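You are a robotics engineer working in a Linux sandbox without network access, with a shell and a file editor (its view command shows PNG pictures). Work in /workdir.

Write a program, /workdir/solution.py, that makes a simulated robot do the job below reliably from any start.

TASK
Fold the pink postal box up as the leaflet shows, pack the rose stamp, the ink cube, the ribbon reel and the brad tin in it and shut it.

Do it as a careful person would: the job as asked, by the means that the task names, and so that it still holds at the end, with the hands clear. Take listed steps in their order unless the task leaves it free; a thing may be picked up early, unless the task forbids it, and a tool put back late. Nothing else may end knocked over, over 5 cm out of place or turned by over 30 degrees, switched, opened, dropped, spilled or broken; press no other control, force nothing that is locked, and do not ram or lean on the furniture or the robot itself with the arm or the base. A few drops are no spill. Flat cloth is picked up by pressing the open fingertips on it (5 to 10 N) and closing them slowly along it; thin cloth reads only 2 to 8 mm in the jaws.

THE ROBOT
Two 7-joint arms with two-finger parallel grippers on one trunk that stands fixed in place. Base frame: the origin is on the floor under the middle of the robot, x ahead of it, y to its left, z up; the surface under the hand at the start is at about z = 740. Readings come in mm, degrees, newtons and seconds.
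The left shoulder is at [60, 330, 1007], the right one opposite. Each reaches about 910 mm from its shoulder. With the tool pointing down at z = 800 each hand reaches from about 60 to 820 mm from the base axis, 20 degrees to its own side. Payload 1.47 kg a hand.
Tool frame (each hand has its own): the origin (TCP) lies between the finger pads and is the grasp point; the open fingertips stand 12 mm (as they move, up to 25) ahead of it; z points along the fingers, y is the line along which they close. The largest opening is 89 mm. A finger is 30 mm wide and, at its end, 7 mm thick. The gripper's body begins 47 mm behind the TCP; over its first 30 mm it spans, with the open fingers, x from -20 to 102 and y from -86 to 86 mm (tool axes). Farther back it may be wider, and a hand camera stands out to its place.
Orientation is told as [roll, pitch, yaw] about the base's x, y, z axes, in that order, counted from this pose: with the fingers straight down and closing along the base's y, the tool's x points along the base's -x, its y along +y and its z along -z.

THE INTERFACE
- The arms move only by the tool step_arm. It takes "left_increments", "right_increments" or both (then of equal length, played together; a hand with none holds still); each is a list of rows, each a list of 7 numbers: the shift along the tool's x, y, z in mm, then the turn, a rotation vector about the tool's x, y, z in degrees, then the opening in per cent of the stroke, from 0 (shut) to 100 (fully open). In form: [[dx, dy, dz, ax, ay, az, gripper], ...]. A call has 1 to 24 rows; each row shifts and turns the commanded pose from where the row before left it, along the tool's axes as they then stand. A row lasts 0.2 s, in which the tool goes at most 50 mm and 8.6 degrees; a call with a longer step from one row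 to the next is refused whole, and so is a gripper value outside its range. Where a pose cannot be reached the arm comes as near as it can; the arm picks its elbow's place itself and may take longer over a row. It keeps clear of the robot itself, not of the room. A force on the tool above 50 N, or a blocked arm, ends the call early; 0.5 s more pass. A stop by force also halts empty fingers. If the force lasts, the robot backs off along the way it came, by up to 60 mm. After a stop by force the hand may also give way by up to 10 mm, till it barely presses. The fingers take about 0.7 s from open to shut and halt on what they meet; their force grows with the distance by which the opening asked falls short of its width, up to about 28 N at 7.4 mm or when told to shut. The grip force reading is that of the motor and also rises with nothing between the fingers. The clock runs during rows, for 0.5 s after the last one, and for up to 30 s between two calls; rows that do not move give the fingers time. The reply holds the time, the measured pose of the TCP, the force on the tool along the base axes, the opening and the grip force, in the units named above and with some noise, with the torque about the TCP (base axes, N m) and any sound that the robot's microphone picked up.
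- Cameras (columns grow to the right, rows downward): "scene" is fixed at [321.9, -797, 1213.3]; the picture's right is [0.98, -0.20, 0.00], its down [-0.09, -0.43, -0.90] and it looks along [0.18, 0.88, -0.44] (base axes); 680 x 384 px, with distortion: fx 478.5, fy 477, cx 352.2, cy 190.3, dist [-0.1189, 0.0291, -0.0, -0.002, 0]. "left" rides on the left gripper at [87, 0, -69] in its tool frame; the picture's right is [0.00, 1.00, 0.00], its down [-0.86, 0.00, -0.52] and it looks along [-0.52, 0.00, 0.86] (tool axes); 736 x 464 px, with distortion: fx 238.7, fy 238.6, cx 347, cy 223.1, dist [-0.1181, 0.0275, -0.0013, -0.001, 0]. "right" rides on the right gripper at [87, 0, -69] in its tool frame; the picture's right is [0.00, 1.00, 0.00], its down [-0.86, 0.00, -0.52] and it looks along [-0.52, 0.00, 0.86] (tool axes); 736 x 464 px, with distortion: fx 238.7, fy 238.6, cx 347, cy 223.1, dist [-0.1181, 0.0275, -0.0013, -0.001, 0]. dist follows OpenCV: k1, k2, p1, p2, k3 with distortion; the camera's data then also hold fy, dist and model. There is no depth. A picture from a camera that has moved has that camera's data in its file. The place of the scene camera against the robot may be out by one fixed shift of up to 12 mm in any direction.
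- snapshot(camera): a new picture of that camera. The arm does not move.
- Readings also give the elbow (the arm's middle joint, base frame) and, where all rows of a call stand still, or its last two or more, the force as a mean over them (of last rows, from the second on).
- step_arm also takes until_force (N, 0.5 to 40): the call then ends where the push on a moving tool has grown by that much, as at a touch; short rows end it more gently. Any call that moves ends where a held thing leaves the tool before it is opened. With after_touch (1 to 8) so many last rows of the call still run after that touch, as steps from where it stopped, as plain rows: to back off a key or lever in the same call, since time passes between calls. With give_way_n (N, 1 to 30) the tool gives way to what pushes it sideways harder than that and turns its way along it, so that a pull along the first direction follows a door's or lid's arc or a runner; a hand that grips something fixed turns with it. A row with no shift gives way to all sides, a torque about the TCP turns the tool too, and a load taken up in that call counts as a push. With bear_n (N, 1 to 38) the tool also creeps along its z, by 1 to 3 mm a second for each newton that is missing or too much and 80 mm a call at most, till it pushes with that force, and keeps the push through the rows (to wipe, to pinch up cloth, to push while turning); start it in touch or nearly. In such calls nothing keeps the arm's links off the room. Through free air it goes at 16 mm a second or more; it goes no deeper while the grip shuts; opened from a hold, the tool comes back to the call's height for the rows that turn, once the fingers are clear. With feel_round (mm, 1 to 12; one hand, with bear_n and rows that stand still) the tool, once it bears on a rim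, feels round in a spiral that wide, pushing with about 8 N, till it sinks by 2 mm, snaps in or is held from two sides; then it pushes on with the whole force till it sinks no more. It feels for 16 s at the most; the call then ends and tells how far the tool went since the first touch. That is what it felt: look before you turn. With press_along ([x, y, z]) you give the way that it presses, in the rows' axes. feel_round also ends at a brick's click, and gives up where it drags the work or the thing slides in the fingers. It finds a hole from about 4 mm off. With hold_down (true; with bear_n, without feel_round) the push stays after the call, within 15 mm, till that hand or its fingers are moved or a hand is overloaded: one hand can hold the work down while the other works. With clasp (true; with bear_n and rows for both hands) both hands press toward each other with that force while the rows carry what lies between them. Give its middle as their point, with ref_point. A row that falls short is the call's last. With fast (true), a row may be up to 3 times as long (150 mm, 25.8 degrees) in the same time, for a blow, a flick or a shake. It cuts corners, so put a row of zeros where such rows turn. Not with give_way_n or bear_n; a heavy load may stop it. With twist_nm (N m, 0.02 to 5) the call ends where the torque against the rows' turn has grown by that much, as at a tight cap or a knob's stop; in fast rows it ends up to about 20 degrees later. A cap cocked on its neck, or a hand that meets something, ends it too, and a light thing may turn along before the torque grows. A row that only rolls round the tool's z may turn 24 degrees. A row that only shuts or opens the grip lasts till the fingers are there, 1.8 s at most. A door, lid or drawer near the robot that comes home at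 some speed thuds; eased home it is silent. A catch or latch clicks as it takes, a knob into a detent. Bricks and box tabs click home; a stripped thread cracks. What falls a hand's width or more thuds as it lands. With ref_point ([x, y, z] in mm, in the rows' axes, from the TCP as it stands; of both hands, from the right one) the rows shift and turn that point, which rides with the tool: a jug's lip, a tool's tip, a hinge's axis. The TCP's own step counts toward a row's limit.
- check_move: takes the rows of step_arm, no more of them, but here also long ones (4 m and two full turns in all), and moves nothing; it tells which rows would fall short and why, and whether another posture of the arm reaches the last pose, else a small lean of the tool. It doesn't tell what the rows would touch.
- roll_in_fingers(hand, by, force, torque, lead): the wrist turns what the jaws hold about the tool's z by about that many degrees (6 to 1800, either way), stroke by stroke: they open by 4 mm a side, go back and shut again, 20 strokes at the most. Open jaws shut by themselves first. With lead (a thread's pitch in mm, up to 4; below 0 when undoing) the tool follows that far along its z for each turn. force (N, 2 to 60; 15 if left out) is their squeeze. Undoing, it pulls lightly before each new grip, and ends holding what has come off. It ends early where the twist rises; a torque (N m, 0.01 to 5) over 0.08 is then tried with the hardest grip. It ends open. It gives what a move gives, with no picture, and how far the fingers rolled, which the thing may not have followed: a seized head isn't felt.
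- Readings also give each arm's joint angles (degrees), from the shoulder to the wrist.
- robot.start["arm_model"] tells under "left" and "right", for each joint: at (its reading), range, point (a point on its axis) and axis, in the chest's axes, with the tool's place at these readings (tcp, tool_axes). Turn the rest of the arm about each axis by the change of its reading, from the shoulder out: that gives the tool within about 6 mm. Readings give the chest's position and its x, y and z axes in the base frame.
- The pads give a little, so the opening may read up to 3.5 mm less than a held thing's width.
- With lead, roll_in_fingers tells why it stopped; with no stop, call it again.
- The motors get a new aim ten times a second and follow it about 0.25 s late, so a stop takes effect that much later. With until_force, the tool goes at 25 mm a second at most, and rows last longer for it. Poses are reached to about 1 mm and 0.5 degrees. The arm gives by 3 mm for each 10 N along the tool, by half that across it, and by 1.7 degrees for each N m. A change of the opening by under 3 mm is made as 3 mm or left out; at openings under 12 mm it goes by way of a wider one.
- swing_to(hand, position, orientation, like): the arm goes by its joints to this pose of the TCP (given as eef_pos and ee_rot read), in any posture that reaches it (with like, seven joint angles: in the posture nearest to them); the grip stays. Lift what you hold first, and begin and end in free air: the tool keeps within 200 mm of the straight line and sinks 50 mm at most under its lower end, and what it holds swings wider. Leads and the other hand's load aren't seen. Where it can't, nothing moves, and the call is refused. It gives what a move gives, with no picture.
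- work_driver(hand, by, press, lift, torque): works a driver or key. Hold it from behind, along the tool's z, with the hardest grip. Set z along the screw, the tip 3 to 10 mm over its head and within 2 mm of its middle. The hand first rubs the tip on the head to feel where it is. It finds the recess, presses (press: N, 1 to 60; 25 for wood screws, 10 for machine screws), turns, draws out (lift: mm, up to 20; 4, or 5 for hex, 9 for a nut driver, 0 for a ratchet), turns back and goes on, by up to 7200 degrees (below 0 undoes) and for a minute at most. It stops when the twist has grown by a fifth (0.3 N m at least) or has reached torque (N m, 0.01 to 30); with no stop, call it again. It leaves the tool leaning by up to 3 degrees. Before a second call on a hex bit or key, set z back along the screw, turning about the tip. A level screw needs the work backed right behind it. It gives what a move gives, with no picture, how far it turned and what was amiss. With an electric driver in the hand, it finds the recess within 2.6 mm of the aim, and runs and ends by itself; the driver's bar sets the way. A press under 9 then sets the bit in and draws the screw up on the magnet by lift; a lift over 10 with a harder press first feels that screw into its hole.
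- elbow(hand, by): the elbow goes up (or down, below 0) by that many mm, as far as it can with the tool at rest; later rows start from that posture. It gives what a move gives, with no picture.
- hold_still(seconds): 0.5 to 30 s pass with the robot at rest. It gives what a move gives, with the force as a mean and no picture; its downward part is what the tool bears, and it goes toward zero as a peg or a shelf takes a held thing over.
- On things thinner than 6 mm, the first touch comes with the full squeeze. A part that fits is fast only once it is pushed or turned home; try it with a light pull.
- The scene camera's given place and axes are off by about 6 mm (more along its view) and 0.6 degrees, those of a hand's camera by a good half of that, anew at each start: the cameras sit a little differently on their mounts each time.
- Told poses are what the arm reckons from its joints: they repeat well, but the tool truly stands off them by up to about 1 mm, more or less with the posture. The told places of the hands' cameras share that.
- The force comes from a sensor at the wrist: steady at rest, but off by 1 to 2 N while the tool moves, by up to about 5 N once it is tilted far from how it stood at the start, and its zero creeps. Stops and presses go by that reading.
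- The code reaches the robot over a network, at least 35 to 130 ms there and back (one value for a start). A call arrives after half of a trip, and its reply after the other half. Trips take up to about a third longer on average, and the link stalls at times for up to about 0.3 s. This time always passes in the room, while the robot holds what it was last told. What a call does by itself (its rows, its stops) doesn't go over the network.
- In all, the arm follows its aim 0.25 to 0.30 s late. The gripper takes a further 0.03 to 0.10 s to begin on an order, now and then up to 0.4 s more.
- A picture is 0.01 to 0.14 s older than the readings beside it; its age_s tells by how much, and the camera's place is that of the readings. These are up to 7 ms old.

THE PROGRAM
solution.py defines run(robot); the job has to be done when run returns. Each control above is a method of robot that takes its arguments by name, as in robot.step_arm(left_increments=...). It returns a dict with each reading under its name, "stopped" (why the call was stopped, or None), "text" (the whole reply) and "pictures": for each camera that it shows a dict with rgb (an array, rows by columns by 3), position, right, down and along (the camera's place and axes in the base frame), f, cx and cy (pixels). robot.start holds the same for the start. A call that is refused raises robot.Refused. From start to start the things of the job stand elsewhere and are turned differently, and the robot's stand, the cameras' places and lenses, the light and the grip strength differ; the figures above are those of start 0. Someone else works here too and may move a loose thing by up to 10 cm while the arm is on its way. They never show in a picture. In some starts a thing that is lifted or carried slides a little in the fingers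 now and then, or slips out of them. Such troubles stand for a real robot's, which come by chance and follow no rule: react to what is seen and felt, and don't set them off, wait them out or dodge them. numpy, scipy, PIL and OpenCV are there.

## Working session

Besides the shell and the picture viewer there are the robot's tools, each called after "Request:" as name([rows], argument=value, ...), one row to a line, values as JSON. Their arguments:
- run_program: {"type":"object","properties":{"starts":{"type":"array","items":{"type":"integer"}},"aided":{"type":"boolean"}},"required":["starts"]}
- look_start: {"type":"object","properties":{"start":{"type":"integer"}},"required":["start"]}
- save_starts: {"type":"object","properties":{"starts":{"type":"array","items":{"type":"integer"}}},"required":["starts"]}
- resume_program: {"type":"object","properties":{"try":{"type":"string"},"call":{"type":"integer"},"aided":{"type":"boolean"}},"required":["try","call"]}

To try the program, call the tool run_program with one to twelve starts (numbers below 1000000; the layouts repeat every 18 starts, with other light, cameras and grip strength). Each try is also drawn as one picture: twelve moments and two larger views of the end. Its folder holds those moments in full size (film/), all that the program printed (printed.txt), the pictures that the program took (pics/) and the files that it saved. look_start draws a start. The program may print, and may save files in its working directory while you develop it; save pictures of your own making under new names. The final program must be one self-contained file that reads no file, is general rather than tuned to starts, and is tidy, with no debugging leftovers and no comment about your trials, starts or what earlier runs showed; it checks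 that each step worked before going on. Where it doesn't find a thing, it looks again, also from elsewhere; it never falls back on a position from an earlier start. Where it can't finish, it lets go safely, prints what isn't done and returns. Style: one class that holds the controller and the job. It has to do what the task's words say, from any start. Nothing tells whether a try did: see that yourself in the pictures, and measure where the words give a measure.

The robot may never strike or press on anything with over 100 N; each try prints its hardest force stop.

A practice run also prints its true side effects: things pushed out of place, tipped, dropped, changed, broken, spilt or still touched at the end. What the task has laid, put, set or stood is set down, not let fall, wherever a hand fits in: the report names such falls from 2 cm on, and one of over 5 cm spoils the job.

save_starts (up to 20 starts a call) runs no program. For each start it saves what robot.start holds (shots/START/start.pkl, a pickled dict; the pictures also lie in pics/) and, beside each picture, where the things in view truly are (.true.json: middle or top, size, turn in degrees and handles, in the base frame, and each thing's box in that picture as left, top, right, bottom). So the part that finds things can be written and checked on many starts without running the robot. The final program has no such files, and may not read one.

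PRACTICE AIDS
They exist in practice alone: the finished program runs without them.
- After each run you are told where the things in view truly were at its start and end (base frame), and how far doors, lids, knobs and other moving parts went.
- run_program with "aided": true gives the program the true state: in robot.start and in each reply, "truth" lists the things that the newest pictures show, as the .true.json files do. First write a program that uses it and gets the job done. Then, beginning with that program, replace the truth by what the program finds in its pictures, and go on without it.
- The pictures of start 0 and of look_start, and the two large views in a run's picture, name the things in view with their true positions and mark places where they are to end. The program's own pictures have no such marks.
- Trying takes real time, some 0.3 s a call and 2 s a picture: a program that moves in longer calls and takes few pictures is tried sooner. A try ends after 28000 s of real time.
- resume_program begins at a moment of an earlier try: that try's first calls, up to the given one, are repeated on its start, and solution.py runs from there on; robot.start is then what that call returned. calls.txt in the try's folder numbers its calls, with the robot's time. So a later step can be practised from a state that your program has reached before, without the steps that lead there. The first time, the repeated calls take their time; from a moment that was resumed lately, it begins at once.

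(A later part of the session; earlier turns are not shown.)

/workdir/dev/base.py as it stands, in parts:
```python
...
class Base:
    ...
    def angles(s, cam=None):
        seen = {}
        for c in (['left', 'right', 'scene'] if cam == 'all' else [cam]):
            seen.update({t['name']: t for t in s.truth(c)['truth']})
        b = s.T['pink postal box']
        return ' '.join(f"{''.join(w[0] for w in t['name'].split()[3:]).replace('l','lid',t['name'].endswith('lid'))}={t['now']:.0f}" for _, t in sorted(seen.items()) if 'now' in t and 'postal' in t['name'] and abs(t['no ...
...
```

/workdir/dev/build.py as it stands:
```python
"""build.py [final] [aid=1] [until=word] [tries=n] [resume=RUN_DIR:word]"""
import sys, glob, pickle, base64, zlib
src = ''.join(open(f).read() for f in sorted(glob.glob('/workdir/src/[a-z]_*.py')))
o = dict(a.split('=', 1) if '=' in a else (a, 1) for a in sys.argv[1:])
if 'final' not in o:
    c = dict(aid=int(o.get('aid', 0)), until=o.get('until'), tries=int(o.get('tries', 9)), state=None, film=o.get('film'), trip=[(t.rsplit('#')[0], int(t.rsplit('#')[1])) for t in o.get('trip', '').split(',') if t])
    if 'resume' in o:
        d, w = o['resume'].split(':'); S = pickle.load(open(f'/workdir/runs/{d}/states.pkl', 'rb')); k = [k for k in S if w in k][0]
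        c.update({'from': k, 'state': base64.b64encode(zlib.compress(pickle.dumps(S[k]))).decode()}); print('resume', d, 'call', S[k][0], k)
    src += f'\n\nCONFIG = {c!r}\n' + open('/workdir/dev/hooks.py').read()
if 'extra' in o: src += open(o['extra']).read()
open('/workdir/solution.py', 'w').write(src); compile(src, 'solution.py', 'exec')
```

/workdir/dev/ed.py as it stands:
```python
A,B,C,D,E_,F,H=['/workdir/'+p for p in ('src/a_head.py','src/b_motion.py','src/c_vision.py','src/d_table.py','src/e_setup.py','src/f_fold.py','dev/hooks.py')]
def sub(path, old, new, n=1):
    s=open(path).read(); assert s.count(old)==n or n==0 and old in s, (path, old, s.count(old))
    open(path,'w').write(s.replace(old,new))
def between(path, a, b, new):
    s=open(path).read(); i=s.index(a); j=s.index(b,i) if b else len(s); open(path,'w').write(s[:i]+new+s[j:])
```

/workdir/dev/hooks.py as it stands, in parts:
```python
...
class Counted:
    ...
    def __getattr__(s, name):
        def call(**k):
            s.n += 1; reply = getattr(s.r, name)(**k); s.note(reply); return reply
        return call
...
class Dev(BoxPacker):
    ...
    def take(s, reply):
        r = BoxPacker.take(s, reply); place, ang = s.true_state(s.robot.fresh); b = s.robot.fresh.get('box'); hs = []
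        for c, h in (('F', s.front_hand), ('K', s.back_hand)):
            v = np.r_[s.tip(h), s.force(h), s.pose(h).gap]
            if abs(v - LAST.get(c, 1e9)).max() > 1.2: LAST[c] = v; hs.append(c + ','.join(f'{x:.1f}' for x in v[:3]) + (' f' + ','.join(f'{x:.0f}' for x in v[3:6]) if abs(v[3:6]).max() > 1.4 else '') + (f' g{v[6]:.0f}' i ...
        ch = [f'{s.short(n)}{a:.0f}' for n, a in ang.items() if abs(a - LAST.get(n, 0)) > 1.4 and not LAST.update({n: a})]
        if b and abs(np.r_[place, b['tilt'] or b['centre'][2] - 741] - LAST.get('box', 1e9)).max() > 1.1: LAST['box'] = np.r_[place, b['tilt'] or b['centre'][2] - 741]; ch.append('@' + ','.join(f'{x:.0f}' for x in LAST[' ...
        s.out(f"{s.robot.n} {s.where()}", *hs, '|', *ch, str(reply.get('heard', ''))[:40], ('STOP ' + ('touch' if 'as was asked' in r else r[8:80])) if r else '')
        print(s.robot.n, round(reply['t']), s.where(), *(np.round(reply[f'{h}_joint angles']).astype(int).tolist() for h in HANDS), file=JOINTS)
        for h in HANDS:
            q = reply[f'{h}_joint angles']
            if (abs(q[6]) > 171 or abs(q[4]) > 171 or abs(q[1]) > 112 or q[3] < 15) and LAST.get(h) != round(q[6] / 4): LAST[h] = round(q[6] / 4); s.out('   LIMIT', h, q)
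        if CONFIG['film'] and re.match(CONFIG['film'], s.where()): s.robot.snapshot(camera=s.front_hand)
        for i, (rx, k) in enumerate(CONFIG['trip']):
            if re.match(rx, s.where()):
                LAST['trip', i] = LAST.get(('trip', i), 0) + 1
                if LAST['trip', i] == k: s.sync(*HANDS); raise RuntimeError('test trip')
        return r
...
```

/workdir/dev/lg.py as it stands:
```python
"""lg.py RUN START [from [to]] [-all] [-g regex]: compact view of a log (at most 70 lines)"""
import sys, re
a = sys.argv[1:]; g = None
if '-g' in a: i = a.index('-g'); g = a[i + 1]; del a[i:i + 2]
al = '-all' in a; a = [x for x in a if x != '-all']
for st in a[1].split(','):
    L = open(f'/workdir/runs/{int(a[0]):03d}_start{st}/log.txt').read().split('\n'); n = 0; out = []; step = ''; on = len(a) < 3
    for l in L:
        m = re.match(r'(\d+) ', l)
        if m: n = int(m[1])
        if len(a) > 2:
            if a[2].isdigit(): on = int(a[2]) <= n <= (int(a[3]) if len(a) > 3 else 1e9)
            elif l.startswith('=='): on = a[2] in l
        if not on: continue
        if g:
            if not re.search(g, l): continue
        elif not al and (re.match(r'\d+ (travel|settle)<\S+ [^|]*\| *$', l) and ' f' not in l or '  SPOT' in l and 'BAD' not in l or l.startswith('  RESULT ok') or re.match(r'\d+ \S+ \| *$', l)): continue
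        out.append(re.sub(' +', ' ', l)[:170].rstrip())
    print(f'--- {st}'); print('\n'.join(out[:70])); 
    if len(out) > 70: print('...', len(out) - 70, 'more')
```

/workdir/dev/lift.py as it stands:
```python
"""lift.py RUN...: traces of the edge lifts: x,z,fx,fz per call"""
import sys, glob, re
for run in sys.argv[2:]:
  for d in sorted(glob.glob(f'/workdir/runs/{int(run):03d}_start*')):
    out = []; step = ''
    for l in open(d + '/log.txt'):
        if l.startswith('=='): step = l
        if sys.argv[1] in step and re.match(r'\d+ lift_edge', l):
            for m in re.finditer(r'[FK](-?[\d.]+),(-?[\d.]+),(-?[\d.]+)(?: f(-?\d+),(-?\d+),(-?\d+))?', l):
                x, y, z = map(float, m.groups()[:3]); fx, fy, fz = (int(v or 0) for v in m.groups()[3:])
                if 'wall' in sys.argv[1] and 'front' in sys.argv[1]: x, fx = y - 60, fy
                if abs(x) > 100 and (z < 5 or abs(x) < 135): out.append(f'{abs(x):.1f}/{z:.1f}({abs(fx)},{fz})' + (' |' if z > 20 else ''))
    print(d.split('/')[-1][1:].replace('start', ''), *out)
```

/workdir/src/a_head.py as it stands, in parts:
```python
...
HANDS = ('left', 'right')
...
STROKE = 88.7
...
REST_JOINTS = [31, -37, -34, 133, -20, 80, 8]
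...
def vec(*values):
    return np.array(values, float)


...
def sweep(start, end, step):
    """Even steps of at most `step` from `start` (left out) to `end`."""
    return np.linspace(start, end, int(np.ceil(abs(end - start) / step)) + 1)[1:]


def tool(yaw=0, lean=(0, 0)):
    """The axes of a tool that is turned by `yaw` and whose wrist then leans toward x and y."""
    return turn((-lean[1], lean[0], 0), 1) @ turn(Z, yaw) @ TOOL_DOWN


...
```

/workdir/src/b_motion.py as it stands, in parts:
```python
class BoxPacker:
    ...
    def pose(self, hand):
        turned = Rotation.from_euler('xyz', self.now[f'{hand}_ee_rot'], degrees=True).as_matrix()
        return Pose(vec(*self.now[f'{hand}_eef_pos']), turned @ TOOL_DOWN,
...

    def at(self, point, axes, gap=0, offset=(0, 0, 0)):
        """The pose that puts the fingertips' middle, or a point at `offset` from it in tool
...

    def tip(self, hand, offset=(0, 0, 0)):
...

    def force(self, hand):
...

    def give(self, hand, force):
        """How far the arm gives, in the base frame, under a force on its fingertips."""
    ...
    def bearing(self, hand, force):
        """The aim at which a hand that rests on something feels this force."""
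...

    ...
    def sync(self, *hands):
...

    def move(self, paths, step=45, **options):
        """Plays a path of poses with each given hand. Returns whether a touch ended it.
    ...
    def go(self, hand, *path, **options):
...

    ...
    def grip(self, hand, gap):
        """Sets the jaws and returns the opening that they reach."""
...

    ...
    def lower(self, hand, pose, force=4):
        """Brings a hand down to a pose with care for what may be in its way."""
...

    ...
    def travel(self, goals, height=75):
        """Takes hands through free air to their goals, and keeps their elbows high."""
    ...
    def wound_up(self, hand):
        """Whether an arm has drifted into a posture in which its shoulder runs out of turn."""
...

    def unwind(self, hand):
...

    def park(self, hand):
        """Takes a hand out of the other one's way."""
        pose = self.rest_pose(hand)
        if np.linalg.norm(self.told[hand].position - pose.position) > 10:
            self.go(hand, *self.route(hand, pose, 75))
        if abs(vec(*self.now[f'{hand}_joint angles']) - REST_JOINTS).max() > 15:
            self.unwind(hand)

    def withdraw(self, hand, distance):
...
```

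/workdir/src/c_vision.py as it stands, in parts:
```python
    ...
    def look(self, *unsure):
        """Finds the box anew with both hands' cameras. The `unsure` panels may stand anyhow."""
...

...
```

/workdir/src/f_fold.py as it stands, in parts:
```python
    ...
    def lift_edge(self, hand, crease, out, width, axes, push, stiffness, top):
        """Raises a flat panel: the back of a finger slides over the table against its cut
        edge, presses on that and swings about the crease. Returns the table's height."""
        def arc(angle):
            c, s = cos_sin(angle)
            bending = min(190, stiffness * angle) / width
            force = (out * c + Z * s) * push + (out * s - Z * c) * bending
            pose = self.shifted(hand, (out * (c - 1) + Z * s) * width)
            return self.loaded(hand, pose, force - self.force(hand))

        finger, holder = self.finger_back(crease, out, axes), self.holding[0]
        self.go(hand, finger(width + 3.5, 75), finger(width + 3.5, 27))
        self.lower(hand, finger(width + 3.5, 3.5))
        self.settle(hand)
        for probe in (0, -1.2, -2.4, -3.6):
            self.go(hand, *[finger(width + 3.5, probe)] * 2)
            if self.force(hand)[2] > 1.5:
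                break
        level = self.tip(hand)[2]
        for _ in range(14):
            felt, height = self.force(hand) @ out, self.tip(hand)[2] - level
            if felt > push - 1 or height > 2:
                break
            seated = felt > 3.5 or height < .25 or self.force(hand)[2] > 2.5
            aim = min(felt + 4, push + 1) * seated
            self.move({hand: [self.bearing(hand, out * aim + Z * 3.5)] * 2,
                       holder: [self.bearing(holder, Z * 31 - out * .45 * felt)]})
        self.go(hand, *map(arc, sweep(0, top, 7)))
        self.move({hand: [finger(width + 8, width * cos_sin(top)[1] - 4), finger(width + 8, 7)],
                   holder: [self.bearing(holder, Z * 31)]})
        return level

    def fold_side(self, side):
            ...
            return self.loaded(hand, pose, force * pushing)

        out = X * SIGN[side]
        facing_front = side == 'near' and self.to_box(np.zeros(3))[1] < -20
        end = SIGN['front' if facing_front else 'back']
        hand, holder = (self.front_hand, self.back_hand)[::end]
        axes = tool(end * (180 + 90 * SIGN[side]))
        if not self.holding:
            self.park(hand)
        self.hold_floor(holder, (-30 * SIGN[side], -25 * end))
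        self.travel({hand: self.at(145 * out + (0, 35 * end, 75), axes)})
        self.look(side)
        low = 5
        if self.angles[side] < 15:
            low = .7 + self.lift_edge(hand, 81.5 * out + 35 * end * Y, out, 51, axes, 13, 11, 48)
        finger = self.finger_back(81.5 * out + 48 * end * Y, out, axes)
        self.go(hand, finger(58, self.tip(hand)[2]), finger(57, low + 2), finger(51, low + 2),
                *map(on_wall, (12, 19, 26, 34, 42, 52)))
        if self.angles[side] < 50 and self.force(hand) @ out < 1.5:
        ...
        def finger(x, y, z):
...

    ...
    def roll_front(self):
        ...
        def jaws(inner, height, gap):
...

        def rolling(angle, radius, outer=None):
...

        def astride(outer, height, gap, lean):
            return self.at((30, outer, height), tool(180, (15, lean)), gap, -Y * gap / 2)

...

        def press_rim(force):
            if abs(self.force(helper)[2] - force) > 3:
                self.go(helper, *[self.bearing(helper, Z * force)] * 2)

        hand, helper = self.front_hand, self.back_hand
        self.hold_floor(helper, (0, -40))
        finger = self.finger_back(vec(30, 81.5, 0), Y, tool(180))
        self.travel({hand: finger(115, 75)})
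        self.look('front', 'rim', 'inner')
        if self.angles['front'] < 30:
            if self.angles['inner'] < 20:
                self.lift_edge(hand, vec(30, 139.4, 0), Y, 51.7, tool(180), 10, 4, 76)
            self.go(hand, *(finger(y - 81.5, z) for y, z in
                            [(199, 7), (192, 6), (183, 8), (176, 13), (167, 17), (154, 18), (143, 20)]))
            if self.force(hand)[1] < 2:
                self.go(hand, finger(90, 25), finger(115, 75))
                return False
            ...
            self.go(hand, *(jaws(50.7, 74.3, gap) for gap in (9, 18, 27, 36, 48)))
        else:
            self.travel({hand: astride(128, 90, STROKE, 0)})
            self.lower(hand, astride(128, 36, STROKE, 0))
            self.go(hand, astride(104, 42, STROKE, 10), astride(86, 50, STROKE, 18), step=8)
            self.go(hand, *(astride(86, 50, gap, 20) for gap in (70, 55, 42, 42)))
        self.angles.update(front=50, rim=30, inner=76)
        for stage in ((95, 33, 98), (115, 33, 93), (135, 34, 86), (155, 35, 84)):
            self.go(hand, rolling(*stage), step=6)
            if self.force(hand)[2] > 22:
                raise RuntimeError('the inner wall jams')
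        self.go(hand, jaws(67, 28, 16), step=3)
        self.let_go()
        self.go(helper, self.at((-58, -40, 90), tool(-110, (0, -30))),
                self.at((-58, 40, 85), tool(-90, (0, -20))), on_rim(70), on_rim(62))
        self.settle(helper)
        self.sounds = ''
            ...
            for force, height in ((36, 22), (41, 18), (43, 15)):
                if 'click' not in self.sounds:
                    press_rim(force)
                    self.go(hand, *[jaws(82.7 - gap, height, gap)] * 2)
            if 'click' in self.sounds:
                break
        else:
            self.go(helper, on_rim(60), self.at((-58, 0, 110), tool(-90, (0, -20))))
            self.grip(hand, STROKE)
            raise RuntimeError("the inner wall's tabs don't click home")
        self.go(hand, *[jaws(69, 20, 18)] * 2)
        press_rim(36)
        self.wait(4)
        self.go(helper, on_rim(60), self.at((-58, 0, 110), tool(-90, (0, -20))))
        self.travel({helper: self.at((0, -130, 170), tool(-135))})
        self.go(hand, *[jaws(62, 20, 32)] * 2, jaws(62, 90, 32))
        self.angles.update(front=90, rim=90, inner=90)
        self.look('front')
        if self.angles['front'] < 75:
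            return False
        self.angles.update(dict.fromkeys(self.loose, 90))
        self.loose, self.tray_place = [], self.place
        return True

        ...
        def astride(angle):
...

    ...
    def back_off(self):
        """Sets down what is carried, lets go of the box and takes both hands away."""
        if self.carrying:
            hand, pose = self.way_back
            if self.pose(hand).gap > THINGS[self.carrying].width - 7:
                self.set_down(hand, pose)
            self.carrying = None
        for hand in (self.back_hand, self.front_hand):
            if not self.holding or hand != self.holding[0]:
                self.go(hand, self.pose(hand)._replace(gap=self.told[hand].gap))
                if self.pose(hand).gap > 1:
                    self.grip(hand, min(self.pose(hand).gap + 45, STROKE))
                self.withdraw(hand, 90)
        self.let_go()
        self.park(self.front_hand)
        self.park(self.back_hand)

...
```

```bash
cd /workdir; python3 dev/lift.py "near side" 67 68 69 70 | cut -c1-260; echo; python3 dev/lift.py "far side" 68 69 70| cut -c1-260
```

```text
67_12 143.1/0.1(0,0) 143.1/0.0(1,4) 141.7/0.0(3,4) 139.7/0.0(3,4) 138.4/0.1(3,2) 138.2/0.1(6,3) 137.6/0.2(9,4) 137.2/0.2(12,3) 127.6/28.1(10,1) |
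67_13 142.3/-0.1(0,0) 142.3/-0.2(1,8) 141.1/-0.2(3,4) 138.5/0.0(0,0) 138.2/0.0(4,1) 137.9/0.0(6,3) 137.5/0.0(9,3) 137.3/0.0(11,3) 137.0/0.0(13,3) 126.9/28.3(11,3) |
67_14 142.5/0.1(0,0) 142.6/0.0(0,3) 141.5/-0.1(2,3) 139.8/0.1(2,4) 139.0/0.0(5,2) 138.8/0.0(8,3) 138.5/0.1(11,5) 138.0/0.1(12,2) 137.8/-0.1(14,3) 128.6/27.3(13,3) |
67_15 143.2/0.3(0,0) 143.4/-0.2(0,3) 141.1/0.0(1,4) 139.1/0.4(0,0) 138.9/0.0(4,4) 138.7/0.0(7,3) 138.0/-0.3(10,4) 137.6/-0.2(12,3) 127.9/28.0(11,2) |
67_16 143.2/0.0(0,0) 143.0/-0.1(0,3) 140.4/-0.1(1,4) 139.1/0.0(0,0) 138.7/-0.1(5,2) 138.1/-0.1(8,5) 137.9/0.0(9,0) 137.5/-0.1(11,2) 136.8/0.0(14,3) 127.6/28.3(13,4) |
67_4 142.6/0.0(0,0) 142.5/-0.1(0,3) 140.8/-0.4(2,4) 138.8/0.0(2,0) 138.5/-0.1(4,1) 138.0/-0.3(6,1) 137.7/-0.3(9,3) 137.2/-0.3(13,5) 127.4/28.3(11,3) |
67_7 142.7/-0.3(0,0) 143.0/-0.4(0,2) 141.7/-0.4(2,4) 139.8/-0.2(3,4) 139.4/-0.1(4,1) 139.1/-0.2(8,5) 138.8/-0.2(11,5) 138.4/-0.1(14,5) 128.1/28.3(11,3) |
67_8 143.6/0.6(0,0) 142.9/0.0(0,3) 141.5/0.2(2,3) 139.1/0.2(2,1) 138.8/0.2(6,5) 138.5/0.0(8,3) 137.9/0.3(11,2) 137.5/0.3(12,3) 137.3/0.1(14,4) 127.4/27.8(11,2) |
68_36 143.2/0.0(0,2) 142.0/-0.2(1,3) 138.5/0.3(0,0) 137.3/0.4(1,2) 137.9/0.1(5,2) 137.5/0.0(9,4) 137.1/0.0(12,3) 136.7/0.0(13,4) 127.9/27.7(11,2) |
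68_37 141.8/0.2(0,0) 141.9/-0.3(0,3) 140.5/-0.1(1,2) 139.0/-0.2(3,1) 138.8/-0.2(6,5) 137.9/-0.1(9,4) 137.4/0.0(11,2) 137.1/-0.1(13,3) 127.0/28.4(12,3) |
68_38 142.9/0.7(0,0) 142.9/0.2(1,3) 141.2/0.2(2,2) 139.1/0.4(0,0) 138.3/0.3(0,2) 137.7/0.4(3,3) 137.3/0.4(6,2) 136.9/0.3(9,4) 136.6/0.4(11,2) 136.2/0.4(13,3) 126.9/29.0(10,2) |
68_39 143.0/0.0(0,0) 143.0/-0.2(0,2) 141.9/-0.2(2,4) 139.2/-0.1(2,0) 138.9/-0.1(6,4) 138.8/0.1(8,2) 138.2/-0.1(13,4) 128.7/27.9(11,2) |
68_41 143.7/0.0(0,0) 143.1/-0.2(2,3) 141.0/0.2(1,2) 138.9/0.0(2,4) 138.4/0.1(4,2) 138.2/0.1(6,2) 137.6/0.0(9,6) 137.1/0.0(13,4) 127.2/28.3(12,3) |
68_42 143.2/0.3(0,0) 143.1/-0.2(1,3) 141.3/-0.1(1,2) 139.2/0.1(0,0) 138.9/0.0(4,2) 138.4/0.0(6,2) 138.2/0.0(9,3) 137.8/-0.2(12,4) 128.1/28.1(11,2) |
68_45 142.3/0.0(0,0) 142.6/-0.5(0,5) 141.7/-0.6(3,6) 138.4/-0.6(3,3) 138.1/-0.5(4,1) 137.9/-0.6(8,3) 137.6/-0.6(10,3) 136.9/-0.6(12,2) 127.6/27.0(13,3) |
68_46 142.7/-0.2(0,0) 142.7/-0.2(1,4) 141.5/-0.3(2,4) 138.3/-0.4(0,0) 138.0/-0.4(4,1) 137.8/-0.2(5,2) 137.2/-0.2(10,5) 136.5/-0.3(11,2) 136.2/-0.3(13,4) 126.8/27.7(12,3) |
68_47 143.6/0.0(0,0) 143.1/-0.1(2,5) 139.9/0.2(0,0) 139.5/0.1(1,2) 138.7/0.0(3,1) 138.5/0.0(5,2) 138.2/0.1(9,4) 137.7/0.0(12,3) 127.9/28.1(10,2) |
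68_53 142.7/0.0(0,0) 142.7/0.0(0,3) 141.3/0.1(2,4) 139.1/-0.1(3,4) 138.7/-0.1(4,1) 138.3/-0.3(7,3) 138.0/-0.3(9,2) 137.5/0.1(13,4) 128.1/27.7(12,2) |
69_37 143.2/0.1(0,0) 143.1/0.0(1,2) 142.4/-0.1(2,3) 139.8/-0.1(2,3) 138.7/0.1(4,1) 138.4/0.1(6,2) 138.1/0.0(9,3) 137.7/-0.1(13,4) 128.1/27.8(11,2) |
69_4 143.1/0.1(0,0) 143.0/-0.2(2,7) 140.5/0.1(0,0) 138.5/0.3(0,0) 138.4/-0.1(3,2) 138.0/-0.1(7,3) 137.8/0.0(9,3) 137.6/-0.2(11,1) 137.2/-0.2(13,3) 127.6/28.2(12,4) |
69_45 142.6/0.0(0,0) 142.7/-0.2(1,2) 142.7/-0.2(2,4) 138.9/-0.3(0,0) 138.7/-0.4(3,3) 138.3/-0.3(4,1) 138.2/-0.3(6,2) 137.8/-0.6(11,5) 137.5/-0.5(12,2) 121.2/29.2(0,0) | 143.0/0.1(0,0) 143.1/-0.3(1,2) 141.5/-0.5(2,4) 138.8/0.2(0,0) 138.7/-0.1(3,2) 138.2/-0.2(6,
69_46 143.2/-0.1(1,3) 141.1/0.2(0,0) 139.3/0.0(1,2) 138.4/0.1(3,1) 138.1/0.0(4,1) 138.0/0.0(8,4) 137.5/0.0(10,2) 137.2/-0.1(13,4) 128.2/27.0(11,2) |
69_47 143.7/-0.3(1,2) 141.3/0.0(0,0) 139.3/0.4(0,0) 137.9/0.9(4,6) 134.5/2.5(2,4) 118.0/32.7(0,0) | 143.0/0.6(0,0) 143.0/-0.3(3,7) 139.7/0.2(0,0) 138.6/0.4(2,0) 135.9/1.9(4,6) 122.0/31.5(0,0) | 142.9/-0.1(0,0) 142.9/-0.3(2,5) 140.5/0.0(0,0) 139.0/0.0(2,0) 138.
69_7 142.7/0.1(0,0) 142.7/0.1(0,5) 141.2/0.1(1,3) 139.3/0.0(2,4) 138.8/0.1(4,3) 138.4/0.1(6,2) 138.4/0.0(9,3) 137.9/0.0(12,3) 137.3/0.1(12,2) 128.2/27.6(12,2) |
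70_37 143.1/0.0(0,0) 143.1/0.0(0,5) 142.2/0.2(2,3) 139.6/0.0(2,3) 138.6/0.1(3,1) 138.3/0.1(6,2) 137.8/0.2(9,3) 137.3/0.0(14,5) 120.2/37.1(9,4) |
70_45 142.7/-0.4(0,0) 143.0/-0.4(1,3) 141.6/-0.3(2,2) 138.9/-0.1(0,0) 139.2/-0.3(0,4) 138.4/-0.3(2,3) 138.1/-0.5(4,1) 137.8/-0.5(7,2) 137.6/-0.4(9,4) 137.2/-0.4(12,3) 119.7/37.0(11,6) |
70_47 143.6/-0.4(2,4) 140.8/0.9(0,0) 142.1/0.1(0,0) 141.9/-0.1(1,3) 140.3/-0.1(0,0) 140.2/-0.1(1,3) 139.2/-0.4(2,1) 138.8/-0.5(6,4) 138.7/-0.1(9,2) 138.3/-0.1(12,5) 119.5/37.9(10,5) |
70_7 142.0/0.3(0,2) 141.4/-0.1(0,0) 140.1/0.0(1,3) 139.0/0.0(3,4) 138.6/0.1(6,1) 138.4/0.2(8,2) 138.0/0.2(11,3) 138.0/0.1(13,4) 120.3/37.1(9,5) |

68_36 142.2/0.1(0,0) 142.4/-0.4(1,3) 142.4/-0.4(2,3) 142.2/-0.4(3,5) 140.1/-0.5(3,6) 138.8/-0.4(4,5) 138.7/-0.4(6,5) 138.1/-0.6(8,4) 137.8/-0.6(11,5) 137.2/-0.5(14,4) 128.2/26.4(13,3) |
68_37 143.6/0.0(0,0) 143.6/0.0(0,2) 143.6/0.0(2,5) 141.1/0.0(3,5) 140.2/0.0(4,6) 138.8/0.1(5,6) 138.5/0.1(7,5) 138.2/-0.1(10,3) 137.9/-0.1(13,4) 128.4/27.0(12,2) |
68_38 142.7/-0.3(0,0) 142.6/-0.3(0,2) 142.7/-0.3(1,5) 140.8/-0.2(3,5) 139.0/-0.2(3,6) 138.4/-0.2(5,5) 138.2/-0.2(7,5) 138.0/-0.2(10,4) 137.5/-0.2(12,4) 128.4/26.0(13,3) |
68_39 142.2/0.0(0,0) 142.8/-0.1(1,4) 142.6/0.0(2,3) 141.3/0.0(3,4) 139.8/0.0(4,6) 138.2/-0.1(5,5) 137.8/0.0(8,4) 137.5/0.0(11,4) 137.5/0.0(12,4) 127.6/26.1(12,2) |
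68_41 143.6/0.8(1,2) 142.5/0.9(2,3) 141.4/1.0(4,5) 139.8/0.7(4,6) 139.2/0.9(6,4) 138.8/0.9(9,4) 138.7/0.8(11,5) 138.5/0.8(13,4) 129.0/26.8(14,2) |
68_42 143.7/0.4(0,0) 143.4/-0.4(1,3) 143.1/-0.4(2,3) 142.1/-0.2(3,6) 140.2/-0.3(4,6) 138.9/-0.2(7,4) 138.5/-0.3(10,4) 137.8/-0.3(13,4) 129.0/26.1(13,2) |
68_45 143.4/0.4(0,0) 143.3/-0.5(0,2) 143.0/-0.5(2,4) 141.3/-0.6(3,5) 139.0/-0.7(3,5) 138.5/-0.7(5,7) 138.1/-0.7(7,4) 138.0/-0.7(9,5) 137.2/-0.5(12,4) 136.9/-0.4(13,3) 127.5/26.1(13,3) | 143.1/0.3(0,0) 141.6/-0.7(2,5) 139.7/-0.6(3,4) 139.4/-0.6(5,5) 139.3/-0.5(
68_46 143.4/0.3(0,0) 143.4/0.0(0,2) 142.2/-0.2(2,4) 140.5/0.0(3,5) 138.6/0.0(5,5) 138.4/0.0(8,5) 137.9/0.0(10,5) 137.6/0.0(13,4) 127.8/27.2(11,3) |
68_47 142.8/0.0(0,0) 142.8/-0.2(0,4) 142.4/-0.3(2,4) 140.7/-0.5(3,5) 139.3/-0.5(3,6) 138.6/-0.4(4,6) 138.2/-0.3(7,5) 137.6/-0.1(12,4) 137.2/-0.1(13,4) 127.4/27.1(13,3) |
68_53 143.5/0.8(1,2) 142.6/0.8(3,4) 140.8/0.8(3,4) 139.1/0.9(4,6) 138.3/0.7(6,5) 137.8/0.7(8,3) 137.7/0.5(10,6) 137.4/0.5(11,5) 137.2/0.8(14,4) 127.6/27.4(12,2) |
69_37 142.6/0.1(0,0) 143.6/0.0(1,3) 142.3/0.1(2,4) 140.8/0.1(3,5) 139.0/0.0(5,5) 138.3/0.0(9,3) 138.1/0.0(11,5) 137.9/0.1(12,5) 128.3/26.5(12,2) |
69_4 143.3/-0.1(0,0) 143.4/-0.2(0,0) 143.3/-0.3(0,4) 143.3/-0.3(3,5) 141.6/-0.4(3,5) 140.2/-0.2(3,6) 138.6/-0.2(4,5) 138.3/-0.2(7,4) 138.0/0.1(9,5) 137.7/-0.2(12,4) 127.9/26.1(12,2) |
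69_45 143.1/0.4(0,0) 143.0/-0.2(1,3) 142.3/-0.3(2,4) 139.9/-0.1(3,6) 138.3/-0.1(4,5) 137.7/-0.1(8,4) 137.7/-0.2(10,4) 137.3/-0.2(13,5) 128.3/26.0(12,3) |
69_46 143.6/0.0(0,0) 142.6/-0.2(2,4) 141.1/-0.2(3,5) 139.6/-0.1(4,6) 138.2/-0.2(7,5) 138.0/0.2(9,6) 137.4/-0.2(12,4) 128.4/25.7(12,2) |
69_47 142.2/0.2(0,0) 142.4/-0.2(1,3) 142.2/-0.2(2,3) 140.8/-0.2(3,4) 139.3/-0.2(3,5) 138.0/-0.2(7,4) 137.9/-0.3(9,6) 137.7/-0.3(12,5) 137.1/-0.1(14,4) 127.7/27.1(12,2) |
69_7 142.6/0.1(0,0) 142.8/0.0(1,2) 141.4/0.0(1,6) 140.8/0.2(3,5) 138.5/0.1(3,5) 138.2/0.0(4,6) 137.7/0.0(7,5) 137.0/0.2(9,3) 136.8/0.2(11,5) 136.0/0.2(13,4) 126.8/26.0(13,2) | 144.0/0.6(0,0) 144.0/0.1(0,2) 144.0/0.2(5,3) 143.9/0.2(8,4) 143.9/0.2(9,5) 143.3/0.2
70_37 143.1/0.0(0,0) 143.1/0.0(1,2) 142.8/0.0(3,4) 141.1/0.0(3,5) 139.2/-0.1(3,5) 138.7/0.0(5,5) 138.5/0.0(6,5) 138.1/0.0(9,5) 137.5/-0.2(12,4) 120.3/35.9(11,6) |
70_45 143.2/-0.3(0,0) 143.3/-0.5(1,3) 142.8/-0.5(2,4) 141.3/-0.5(4,6) 139.6/-0.5(4,6) 138.6/-0.4(7,4) 138.3/-0.4(10,4) 137.9/-0.2(12,4) 120.4/36.2(12,6) |
70_47 142.8/-0.1(0,0) 143.3/-0.1(1,2) 142.2/-0.3(3,4) 139.7/-0.3(3,5) 138.2/-0.3(7,5) 137.7/-0.3(10,4) 137.4/-0.3(12,4) 120.0/36.1(11,6) |
70_7 143.9/0.2(0,0) 143.9/0.1(0,2) 143.2/0.2(2,5) 140.6/0.0(3,6) 138.4/0.1(3,5) 138.1/0.1(6,5) 137.8/0.1(9,4) 137.6/0.1(10,5) 137.0/0.1(13,4) 119.1/36.7(12,6) |
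```

```bash
cd /workdir/dev && python3 - <<'EOF'
from ed import *
# posture
sub(B, """                self.park(hand)
        self.move({hand: self.route""", """                self.park(hand)
                self.unwind(hand)
        self.move({hand: self.route""")
sub(B, """        if abs(vec(*self.now[f'{hand}_joint angles']) - REST_JOINTS).max() > 15:
            self.unwind(hand)
""", """        if self.wound_up(hand):
            self.unwind(hand)
""")
# edge lift
between(F, "        for _ in range(14):\n            felt, height", "        self.go(hand, *map(arc, sweep(0, top, 7)))", """        digs_in = self.give(hand, out)[2] < 0
        for _ in range(24):
            felt, height = self.force(hand) @ out, self.tip(hand)[2] - level
            if felt > push - 1:
                break
            aim = Z * 3.5
            if height > .65:
                aim = out * -6
            elif felt > 3.5 or height < .25 or self.force(hand)[2] > 2.5:
                aim = aim + out * min(felt + 4, 4.5 if digs_in and felt < 3.5 else push + 1)
            self.move({hand: [self.bearing(hand, aim)] * 2,
                       holder: [self.bearing(holder, Z * 31 - out * .45 * felt)]})
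""")
sub(F, """        \"\"\"Raises a flat panel: the back of a finger slides over the table against its cut
        edge, presses on that and swings about the crease. Returns the table's height.\"\"\"""", """        \"\"\"Raises a flat panel: the back of a finger slides over the table against its cut
        edge, presses on that and swings about the crease. A finger that rides up on the
        card draws back first. Returns the table's height.\"\"\"""")
# front wall
sub(F, """            return self.at((30, outer, height), tool(180, (15, lean)), gap, -Y * gap / 2)""",
       """            return self.at((30, outer, height), tool(180, (0, lean)), gap, -Y * gap / 2)""")
between(F, "        self.travel({hand: finger(115, 75)})\n        self.look('front', 'rim', 'inner')", "            self.go(hand, rolling(*stage), step=6)", """        stages = [(95, 33, 98), (115, 33, 93), (135, 34, 86), (155, 35, 84)]
        if self.angles['rim'] + self.angles['inner'] < 60:
            self.travel({hand: finger(115, 75)})
            flat = self.angles['front'] < 20
            if flat:
                self.look('front', 'rim', 'inner')
            if flat and self.angles['inner'] < 20:
                self.lift_edge(hand, vec(30, 139.4, 0), Y, 51.7, tool(180), 10, 4, 76)
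            self.go(hand, *(finger(y - 81.5, z) for y, z in
                            [(199, 7), (192, 6), (183, 8), (176, 13), (167, 17), (154, 18), (143, 20)]))
            if flat and self.force(hand)[1] < 2:
                self.go(hand, finger(90, 25), finger(115, 75))
                return False
            self.go(hand, *map(raising, (25, 33, 42, 55, 68, 81)), jaws(77, 76, 0), jaws(62, 76, 0))
            self.go(hand, rolling(75, 38))
            self.go(hand, *(jaws(50.7, 74.3, gap) for gap in (9, 18, 27, 36, 48)))
        else:
            self.travel({hand: astride(135, 80, STROKE, 55)})
            self.lower(hand, astride(135, 32, STROKE, 55))
            self.go(hand, astride(104, 42, STROKE, 55), astride(86, 48, STROKE, 55), step=8)
            self.go(hand, *(astride(86, 48, gap, lean) for gap, lean in
                            [(70, 55), (52, 55), (44, 50), (40, 38), (37, 24), (35, 10)]))
            del stages[:2]
        self.angles.update(front=50, rim=30, inner=76)
        for stage in stages:
""")
sub(F, """            self.grip(hand, STROKE)
            raise RuntimeError("the inner wall's tabs don't click home")""", """            raise RuntimeError("the inner wall's tabs don't click home")""")
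sub(F, """        if self.angles['front'] < 75:
            return False
""", """        if self.angles['front'] < 75:
            raise RuntimeError('the front wall has sprung open')
""")
sub(F, """                if self.pose(hand).gap > 1:
                    self.grip(hand, min(self.pose(hand).gap + 45, STROKE))
""", """                if (gap := self.pose(hand).gap) > 1:
                    self.grip(hand, STROKE if 'inner' in self.loose else min(gap + 45, STROKE))
""")
EOF
cd /workdir; grep -n "rolling(\*stage)\|rolling(75\|press_rim(force)" <(cat src/[a-z]_*.py)
```

```text
1174:        def press_rim(force):
1195:            self.go(hand, rolling(75, 38))
1206:            self.go(hand, rolling(*stage), step=6)
1221:                    press_rim(force)
```

```bash
cd /workdir; python3 dev/build.py "resume=072_start36:roll the front" "trip=roll_front:1195#1,roll_front:1206#2,roll_front:1206#4,press_rim#1" "until=back wall"
```

```text
resume 072_start36 call 203 roll the front wall in
```

Request:
resume_program(try="072_start36", call=203, aided=true)

```text
start 36: the program ran to its end; ended at 471 s after 96 calls; force stops 0; side effects: none; picture: runs/073_start36/film.png
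truly, at the start (base frame, mm): pink postal box middle [439.0, -4.0, 741.0], turned -164.0 degrees; rose stamp middle [595.0, 272.0, 750.0], turned 115.0 degrees; pink postal box inside top [440.0, -6.0, 743.0], turned -164.0 degrees; ink cube middle [636.0, 68.0, 750.0], turned -111.0 degrees; ribbon reel middle [673.0, -29.0, 750.0], turned 141.0 degrees; brad tin middle [655.0, -295.0, 750.0], turned -135.0 degrees; pink postal box inner wall middle [393.0, 154.0, 741.0], turned to -0.0 degrees (shut 90.0, open 0.0); pink postal box wall top middle [401.0, 126.0, 741.0], turned to -0.0 degrees (shut 90.0, open 0.0); pink postal box front wall middle [409.0, 99.0, 741.0], turned to -0.0 degrees (shut 90.0, open 0.0); pink postal box left front ear middle [511.0, 129.0, 741.0], turned to -0.0 degrees (shut 90.0, open 0.0); pink postal box back wall middle [469.0, -107.0, 741.0], turned to -0.0 degrees (shut 90.0, open 0.0); pink postal box right back ear middle [366.0, -137.0, 741.0], turned to 0.0 degrees (shut 90.0, open 0.0); pink postal box lid middle [498.0, -205.0, 741.0], turned to 0.0 degrees (shut 90.0, open 0.0); pink postal box right lid wing middle [406.0, -235.0, 741.0], turned to 0.0 degrees (shut 90.0, open 0.0); pink postal box right front ear middle [306.0, 69.0, 741.0], turned to -0.0 degrees (shut 90.0, open 0.0); pink postal box left back ear middle [572.0, -77.0, 741.0], turned to 0.0 degrees (shut 90.0, open 0.0)
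truly, at the end (base frame, mm): pink postal box middle [402.0, -23.0, 741.0], turned -176.0 degrees; rose stamp middle [595.0, 272.0, 750.0], turned 115.0 degrees; pink postal box inside top [402.0, -25.0, 743.0], turned -176.0 degrees; ink cube middle [636.0, 68.0, 750.0], turned -111.0 degrees; ribbon reel middle [673.0, -29.0, 750.0], turned 141.0 degrees; brad tin middle [655.0, -295.0, 750.0], turned -135.0 degrees; pink postal box right back ear middle [355.0, -104.0, 766.0], turned to 90.8 degrees (shut 90.0, open 0.0); pink postal box back wall middle [409.0, -130.0, 742.0], turned to 0.0 degrees (shut 90.0, open 0.0); pink postal box left back ear middle [459.0, -97.0, 766.0], turned to 91.0 degrees (shut 90.0, open 0.0); pink postal box inner wall middle [395.0, 86.0, 809.0], turned to 60.8 degrees (shut 90.0, open 0.0); pink postal box left front ear middle [448.0, 59.0, 766.0], turned to 88.4 degrees (shut 90.0, open 0.0); pink postal box wall top middle [394.0, 94.0, 783.0], turned to 4.0 degrees (shut 90.0, open 0.0); pink postal box lid middle [416.0, -232.0, 742.0], turned to -0.0 degrees (shut 90.0, open 0.0); pink postal box front wall middle [395.0, 75.0, 761.0], turned to 49.0 degrees (shut 90.0, open 0.0); pink postal box right side middle [322.0, -29.0, 767.0], turned to 91.8 degrees (shut 90.0, open 0.0); pink postal box left side middle [483.0, -18.0, 767.0], turned to 91.7 degrees (shut 90.0, open 0.0)
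truly, parts that move: pink postal box inner wall turns from 90 (shut) to 0 (open) degrees: -0 at the start, -0 to 118.5 on the way, 60.8 at the end; pink postal box wall top turns from 90 (shut) to 0 (open) degrees: -0 at the start, -0 to 15.2 on the way, 4 at the end; pink postal box front wall turns from 90 (shut) to 0 (open) degrees: -0 at the start, -0.2 to 90.5 on the way, 49 at the end; pink postal box left front ear turns from 90 (shut) to 0 (open) degrees: -0 at the start, -74.7 to 153.2 on the way, 88.4 at the end; pink postal box back wall turns from 90 (shut) to 0 (open) degrees: -0 at the start, -0 to 0.3 on the way, 0 at the end; pink postal box right back ear turns from 90 (shut) to 0 (open) degrees: 0 at the start, -70.7 to 158.3 on the way, 90.8 at the end; pink postal box lid turns from 90 (shut) to 0 (open) degrees: 0 at the start, -0.3 to 0 on the way, -0 at the end; pink postal box right lid wing turns from 90 (shut) to 0 (open) degrees: 0 at the start, 0 to 0 on the way, 0 at the end
roll the front wall in [203-295] ['!test trip', '!test trip', '!test trip']
Stopped: could not roll the front wall in: test trip. Not done: roll the front wall in, fold the back wall, fold the far wing, fold the near wing, fold the flap, pack the rose stamp, pack the ink cube, pack the ribbon reel, pack the brad tin, shut the lid.
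The hands may not be clear: the right hand fell short of its aim.
end 299 calls 471 s fw49 wt4 iw61 N92 Nbe91 Nfe90 F92 Fbe91 Ffe88
```

```bash
cd /workdir; python3 dev/lg.py 73 36 208 300 | cut -c1-200; python3 dev/lg.py 73 36 280 300 | cut -c1-300 | tail -30; tail -12 runs/073_start36/joints.txt
```

```text
--- 36
208 lift_edge:1061 F30.0,201.8,26.5 |
209 lower<lift_edge:1062 F30.3,201.4,3.2 |
211 lift_edge:1065 F30.2,201.8,-0.2 |
212 lift_edge:1065 F30.4,201.6,-0.2 f0,0,2 |
213 lift_edge:1079 F30.2,200.6,-0.3 f0,2,3 K-0.5,-40.1,3.6 f0,-0,31 |
215 lift_edge:1079 F30.5,198.2,-0.1 f-1,2,4 |
216 lift_edge:1079 K-0.4,-40.2,3.6 f-0,-2,32 |
217 lift_edge:1079 F30.3,196.8,0.1 f1,4,1 K-0.4,-40.1,3.6 f-0,-0,32 |
218 lift_edge:1079 F30.2,196.5,-0.1 f-1,7,3 K-0.4,-40.2,3.7 f1,-2,29 |
219 lift_edge:1079 F30.1,196.1,-0.1 f1,9,3 |
220 lift_edge:1081 F30.6,156.2,51.5 f-1,5,10 | wt12 iw65
221 lift_edge:1082 F29.9,206.7,6.9 K-0.6,-40.4,3.6 f-0,-0,32 | wt4 iw29
222 roll_front:1189 F29.8,152.1,19.7 f1,6,1 | fw4 wt15 iw72
223 roll_front:1194 F29.7,62.3,74.9 f-0,3,1 | fw90 wt11 iw51 Ffe90
224 roll_front:1195 F30.0,50.6,74.1 f-0,2,2 | wt12 iw59
 SNAG test trip
 BACKOFF
226 withdraw<back_off:1398 F53.1,50.2,160.0 | fw47 iw34 Ffe88
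227 withdraw<let_go:1039 K-7.1,-99.4,70.0 | wt4 @413,-2,3,0
 SHORT right [ -2.2 -114. 104.1] [ -7.2 -113.4 90.1] [86.5, 6.3, -66.7, 143.2, 65.2, 43.9, -36.2]
 TEXT right joints allow a turn about the tool's z of: [210.0, -140.0]
 BACKOFF
229 withdraw<back_off:1398 K-7.7,-151.1,143.5 | fw46
231 withdraw<back_off:1398 F76.5,50.5,245.5 |
232 park:399 F-13.3,395.3,262.8 |
233 park:399 K-61.3,-403.9,265.6 |
 LOOK 241 cover 0.77 cpu 13.8 err [-0.7 0.8 0.3] N91 Nbe89(-2) Nfe88(-2) F93(+1) Fbe91(-1) Ffe91(+2) fw47(+1) wt12(+7) iw24(-10)
 LOOK 245 cover 0.95 cpu 0.2 err [-0.8 0.4 0.4] iw24(-10)
246 hold_floor:1008 K-0.6,-40.5,14.4 |
247 hold_floor:1010 K-0.4,-40.5,5.4 | STOP touch
248 hold_floor:1012 K-0.3,-40.5,4.0 f5,4,17 |
249 hold_floor:1012 K-0.4,-40.6,3.8 f3,2,27 |
252 roll_front:1189 F30.1,150.7,20.0 | fw63 iw38
253 roll_front:1194 F30.1,61.8,76.5 | fw90 wt10 iw50 Ffe90
254 roll_front:1195 F30.0,50.6,74.6 f-0,1,2 | wt13 iw59
255 roll_front:1196 F30.3,74.4,74.9 f-1,-0,3 g48 | fw86 iw65
256 roll_front:1206 F30.4,72.1,62.8 f-0,0,3 g52 | fw88 wt15 iw79
257 roll_front:1206 F30.1,71.0,50.9 f0,-0,3 g44 | iw99
 SNAG test trip
 BACKOFF
258 back_off:1395 F30.2,71.0,52.0 f-0,1,2 g51 | fw90 iw96
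259 grip<back_off:1397 F32.6,71.4,61.0 g89 | fw50 wt4 iw50 Ffe88
260 withdraw<back_off:1398 F55.3,71.8,147.3 g89 |
261 withdraw<let_go:1039 K-8.2,-102.2,70.4 | fw48 @408,-13,4,0
 SHORT right [ -1.9 -114.3 104.4] [ -8.2 -116.2 90.5] [64.9, 1.2, -45.9, 145.4, 60.1, 40.5, -33.9]
 TEXT right joints allow a turn about the tool's z of: [210.0, -140.0]
 BACKOFF
263 withdraw<back_off:1398 K-6.8,-155.7,145.9 |
264 back_off:1395 F55.6,71.8,146.0 g89 |
266 withdraw<back_off:1398 F78.7,72.2,231.7 g89 |
267 park:399 F-9.8,402.3,265.6 |
268 park:399 K-54.4,-396.7,266.1 |
 LOOK 276 cover 0.77 cpu 12.2 err [-1.3 1.5 -0.5] N91 Nbe88(-3) Nfe88(-3) F90(-2) Fbe91(-1) Ffe91(+2) fw45(-3) wt33(+29) iw23(-27)
 LOOK 280 cover 0.95 cpu 0.2 err [-1.3 0.7 -0.6] fw45(-4) wt31(+28) iw23(-27)
281 hold_floor:1008 K0.4,-39.5,14.3 |
282 hold_floor:1010 K-0.3,-39.8,5.5 | STOP touch
283 hold_floor:1012 K-0.9,-40.3,4.0 f4,4,16 |
284 hold_floor:1012 K-0.8,-40.4,3.9 f2,3,29 |
285 park:399 F-2.5,412.6,265.5 |
 UNWIND left [31.3, -37.0, -33.3]
289 roll_front:1189 F30.1,149.5,20.0 | fw58 iw52
290 roll_front:1194 F29.8,61.7,76.5 | fw88 wt6 iw58
291 roll_front:1195 F29.8,50.4,74.7 | fw90 wt8 iw64
292 roll_front:1196 F30.7,74.5,74.8 f0,-0,2 g48 | fw80 iw77
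293 roll_front:1206 F30.6,72.1,62.2 f1,-0,2 g51 | fw82 wt11 iw89
294 roll_front:1206 F30.5,71.0,50.3 f1,0,2 g44 | wt13 iw104
295 roll_front:1206 F30.5,69.9,41.3 f1,0,4 g31 | fw89 iw118
 SNAG test trip
 BACKOFF
296 back_off:1395 F29.9,69.7,41.4 f-1,-0,3 g43 | iw114
... 6 more
--- 36
281 hold_floor:1008 K0.4,-39.5,14.3 |
282 hold_floor:1010 K-0.3,-39.8,5.5 | STOP touch
283 hold_floor:1012 K-0.9,-40.3,4.0 f4,4,16 |
284 hold_floor:1012 K-0.8,-40.4,3.9 f2,3,29 |
285 park:399 F-2.5,412.6,265.5 |
 UNWIND left [31.3, -37.0, -33.3]
289 roll_front:1189 F30.1,149.5,20.0 | fw58 iw52
290 roll_front:1194 F29.8,61.7,76.5 | fw88 wt6 iw58
291 roll_front:1195 F29.8,50.4,74.7 | fw90 wt8 iw64
292 roll_front:1196 F30.7,74.5,74.8 f0,-0,2 g48 | fw80 iw77
293 roll_front:1206 F30.6,72.1,62.2 f1,-0,2 g51 | fw82 wt11 iw89
294 roll_front:1206 F30.5,71.0,50.3 f1,0,2 g44 | wt13 iw104
295 roll_front:1206 F30.5,69.9,41.3 f1,0,4 g31 | fw89 iw118
 SNAG test trip
 BACKOFF
296 back_off:1395 F29.9,69.7,41.4 f-1,-0,3 g43 | iw114
297 grip<back_off:1397 F33.9,70.8,51.5 g89 | fw53 wt4 iw61
298 withdraw<back_off:1398 F57.0,70.7,137.3 g89 K-1.2,-40.9,3.9 f1,2,29 | fw51
299 withdraw<let_go:1039 K-7.9,-102.6,70.4 | fw49 @402,-23,4,0
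 SHORT right [ -2.9 -114.6 104.2] [ -7.9 -116.6 90.5] [54.6, -0.6, -37.1, 147.1, 58.7, 40.2, -34.4]
 TEXT right joints allow a turn about the tool's z of: [210.0, -140.0]

288 454 travel<roll_front:1183 [45, -4, -24, 144, -2, 40, 26] [57, 18, -30, 140, 85, 41, -50]
289 456 roll_front:1189 [48, 10, -20, 140, 6, 30, 26] [57, 18, -30, 140, 85, 41, -50]
290 458 roll_front:1194 [50, 19, -19, 114, 17, 62, 25] [57, 18, -30, 140, 85, 41, -50]
291 459 roll_front:1195 [51, 21, -19, 112, 18, 62, 26] [57, 18, -30, 140, 85, 41, -50]
292 461 roll_front:1196 [50, 18, -20, 116, 17, 60, 24] [57, 18, -30, 140, 85, 41, -50]
293 462 roll_front:1206 [49, 20, -19, 116, 18, 59, 23] [57, 18, -30, 140, 85, 41, -50]
294 463 roll_front:1206 [49, 21, -19, 116, 18, 58, 23] [57, 18, -30, 140, 85, 41, -50]
295 464 roll_front:1206 [49, 22, -18, 116, 19, 57, 22] [57, 18, -30, 140, 85, 41, -50]
296 465 back_off:1395 [49, 22, -18, 116, 19, 56, 23] [57, 18, -30, 140, 85, 41, -50]
297 466 grip<back_off:1397 [49, 22, -18, 116, 19, 56, 23] [57, 18, -30, 140, 85, 41, -50]
298 468 withdraw<back_off:1398 [48, 18, -20, 107, 15, 69, 25] [57, 18, -30, 140, 85, 41, -50]
299 471 withdraw<let_go:1039 [48, 18, -20, 107, 15, 69, 25] [55, -1, -37, 147, 59, 40, -34]
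```

```bash
cd /workdir/dev && python3 - <<'EOF'
from ed import *
sub(H, "if LAST['trip', i] == k: s.sync(*HANDS); raise RuntimeError('test trip')", "if LAST['trip', i] == k: LAST['pending'] = True")
sub(H, """            s.n += 1; reply""", """            if LAST.pop('pending', None): raise RuntimeError('test trip')
            s.n += 1; reply""")
EOF
cd /workdir; python3 dev/build.py "resume=072_start36:roll the front" "trip=roll_front:1206#3,roll_front:1206#5,press_rim#1" "until=back wall"
```

```text
resume 072_start36 call 203 roll the front wall in
```

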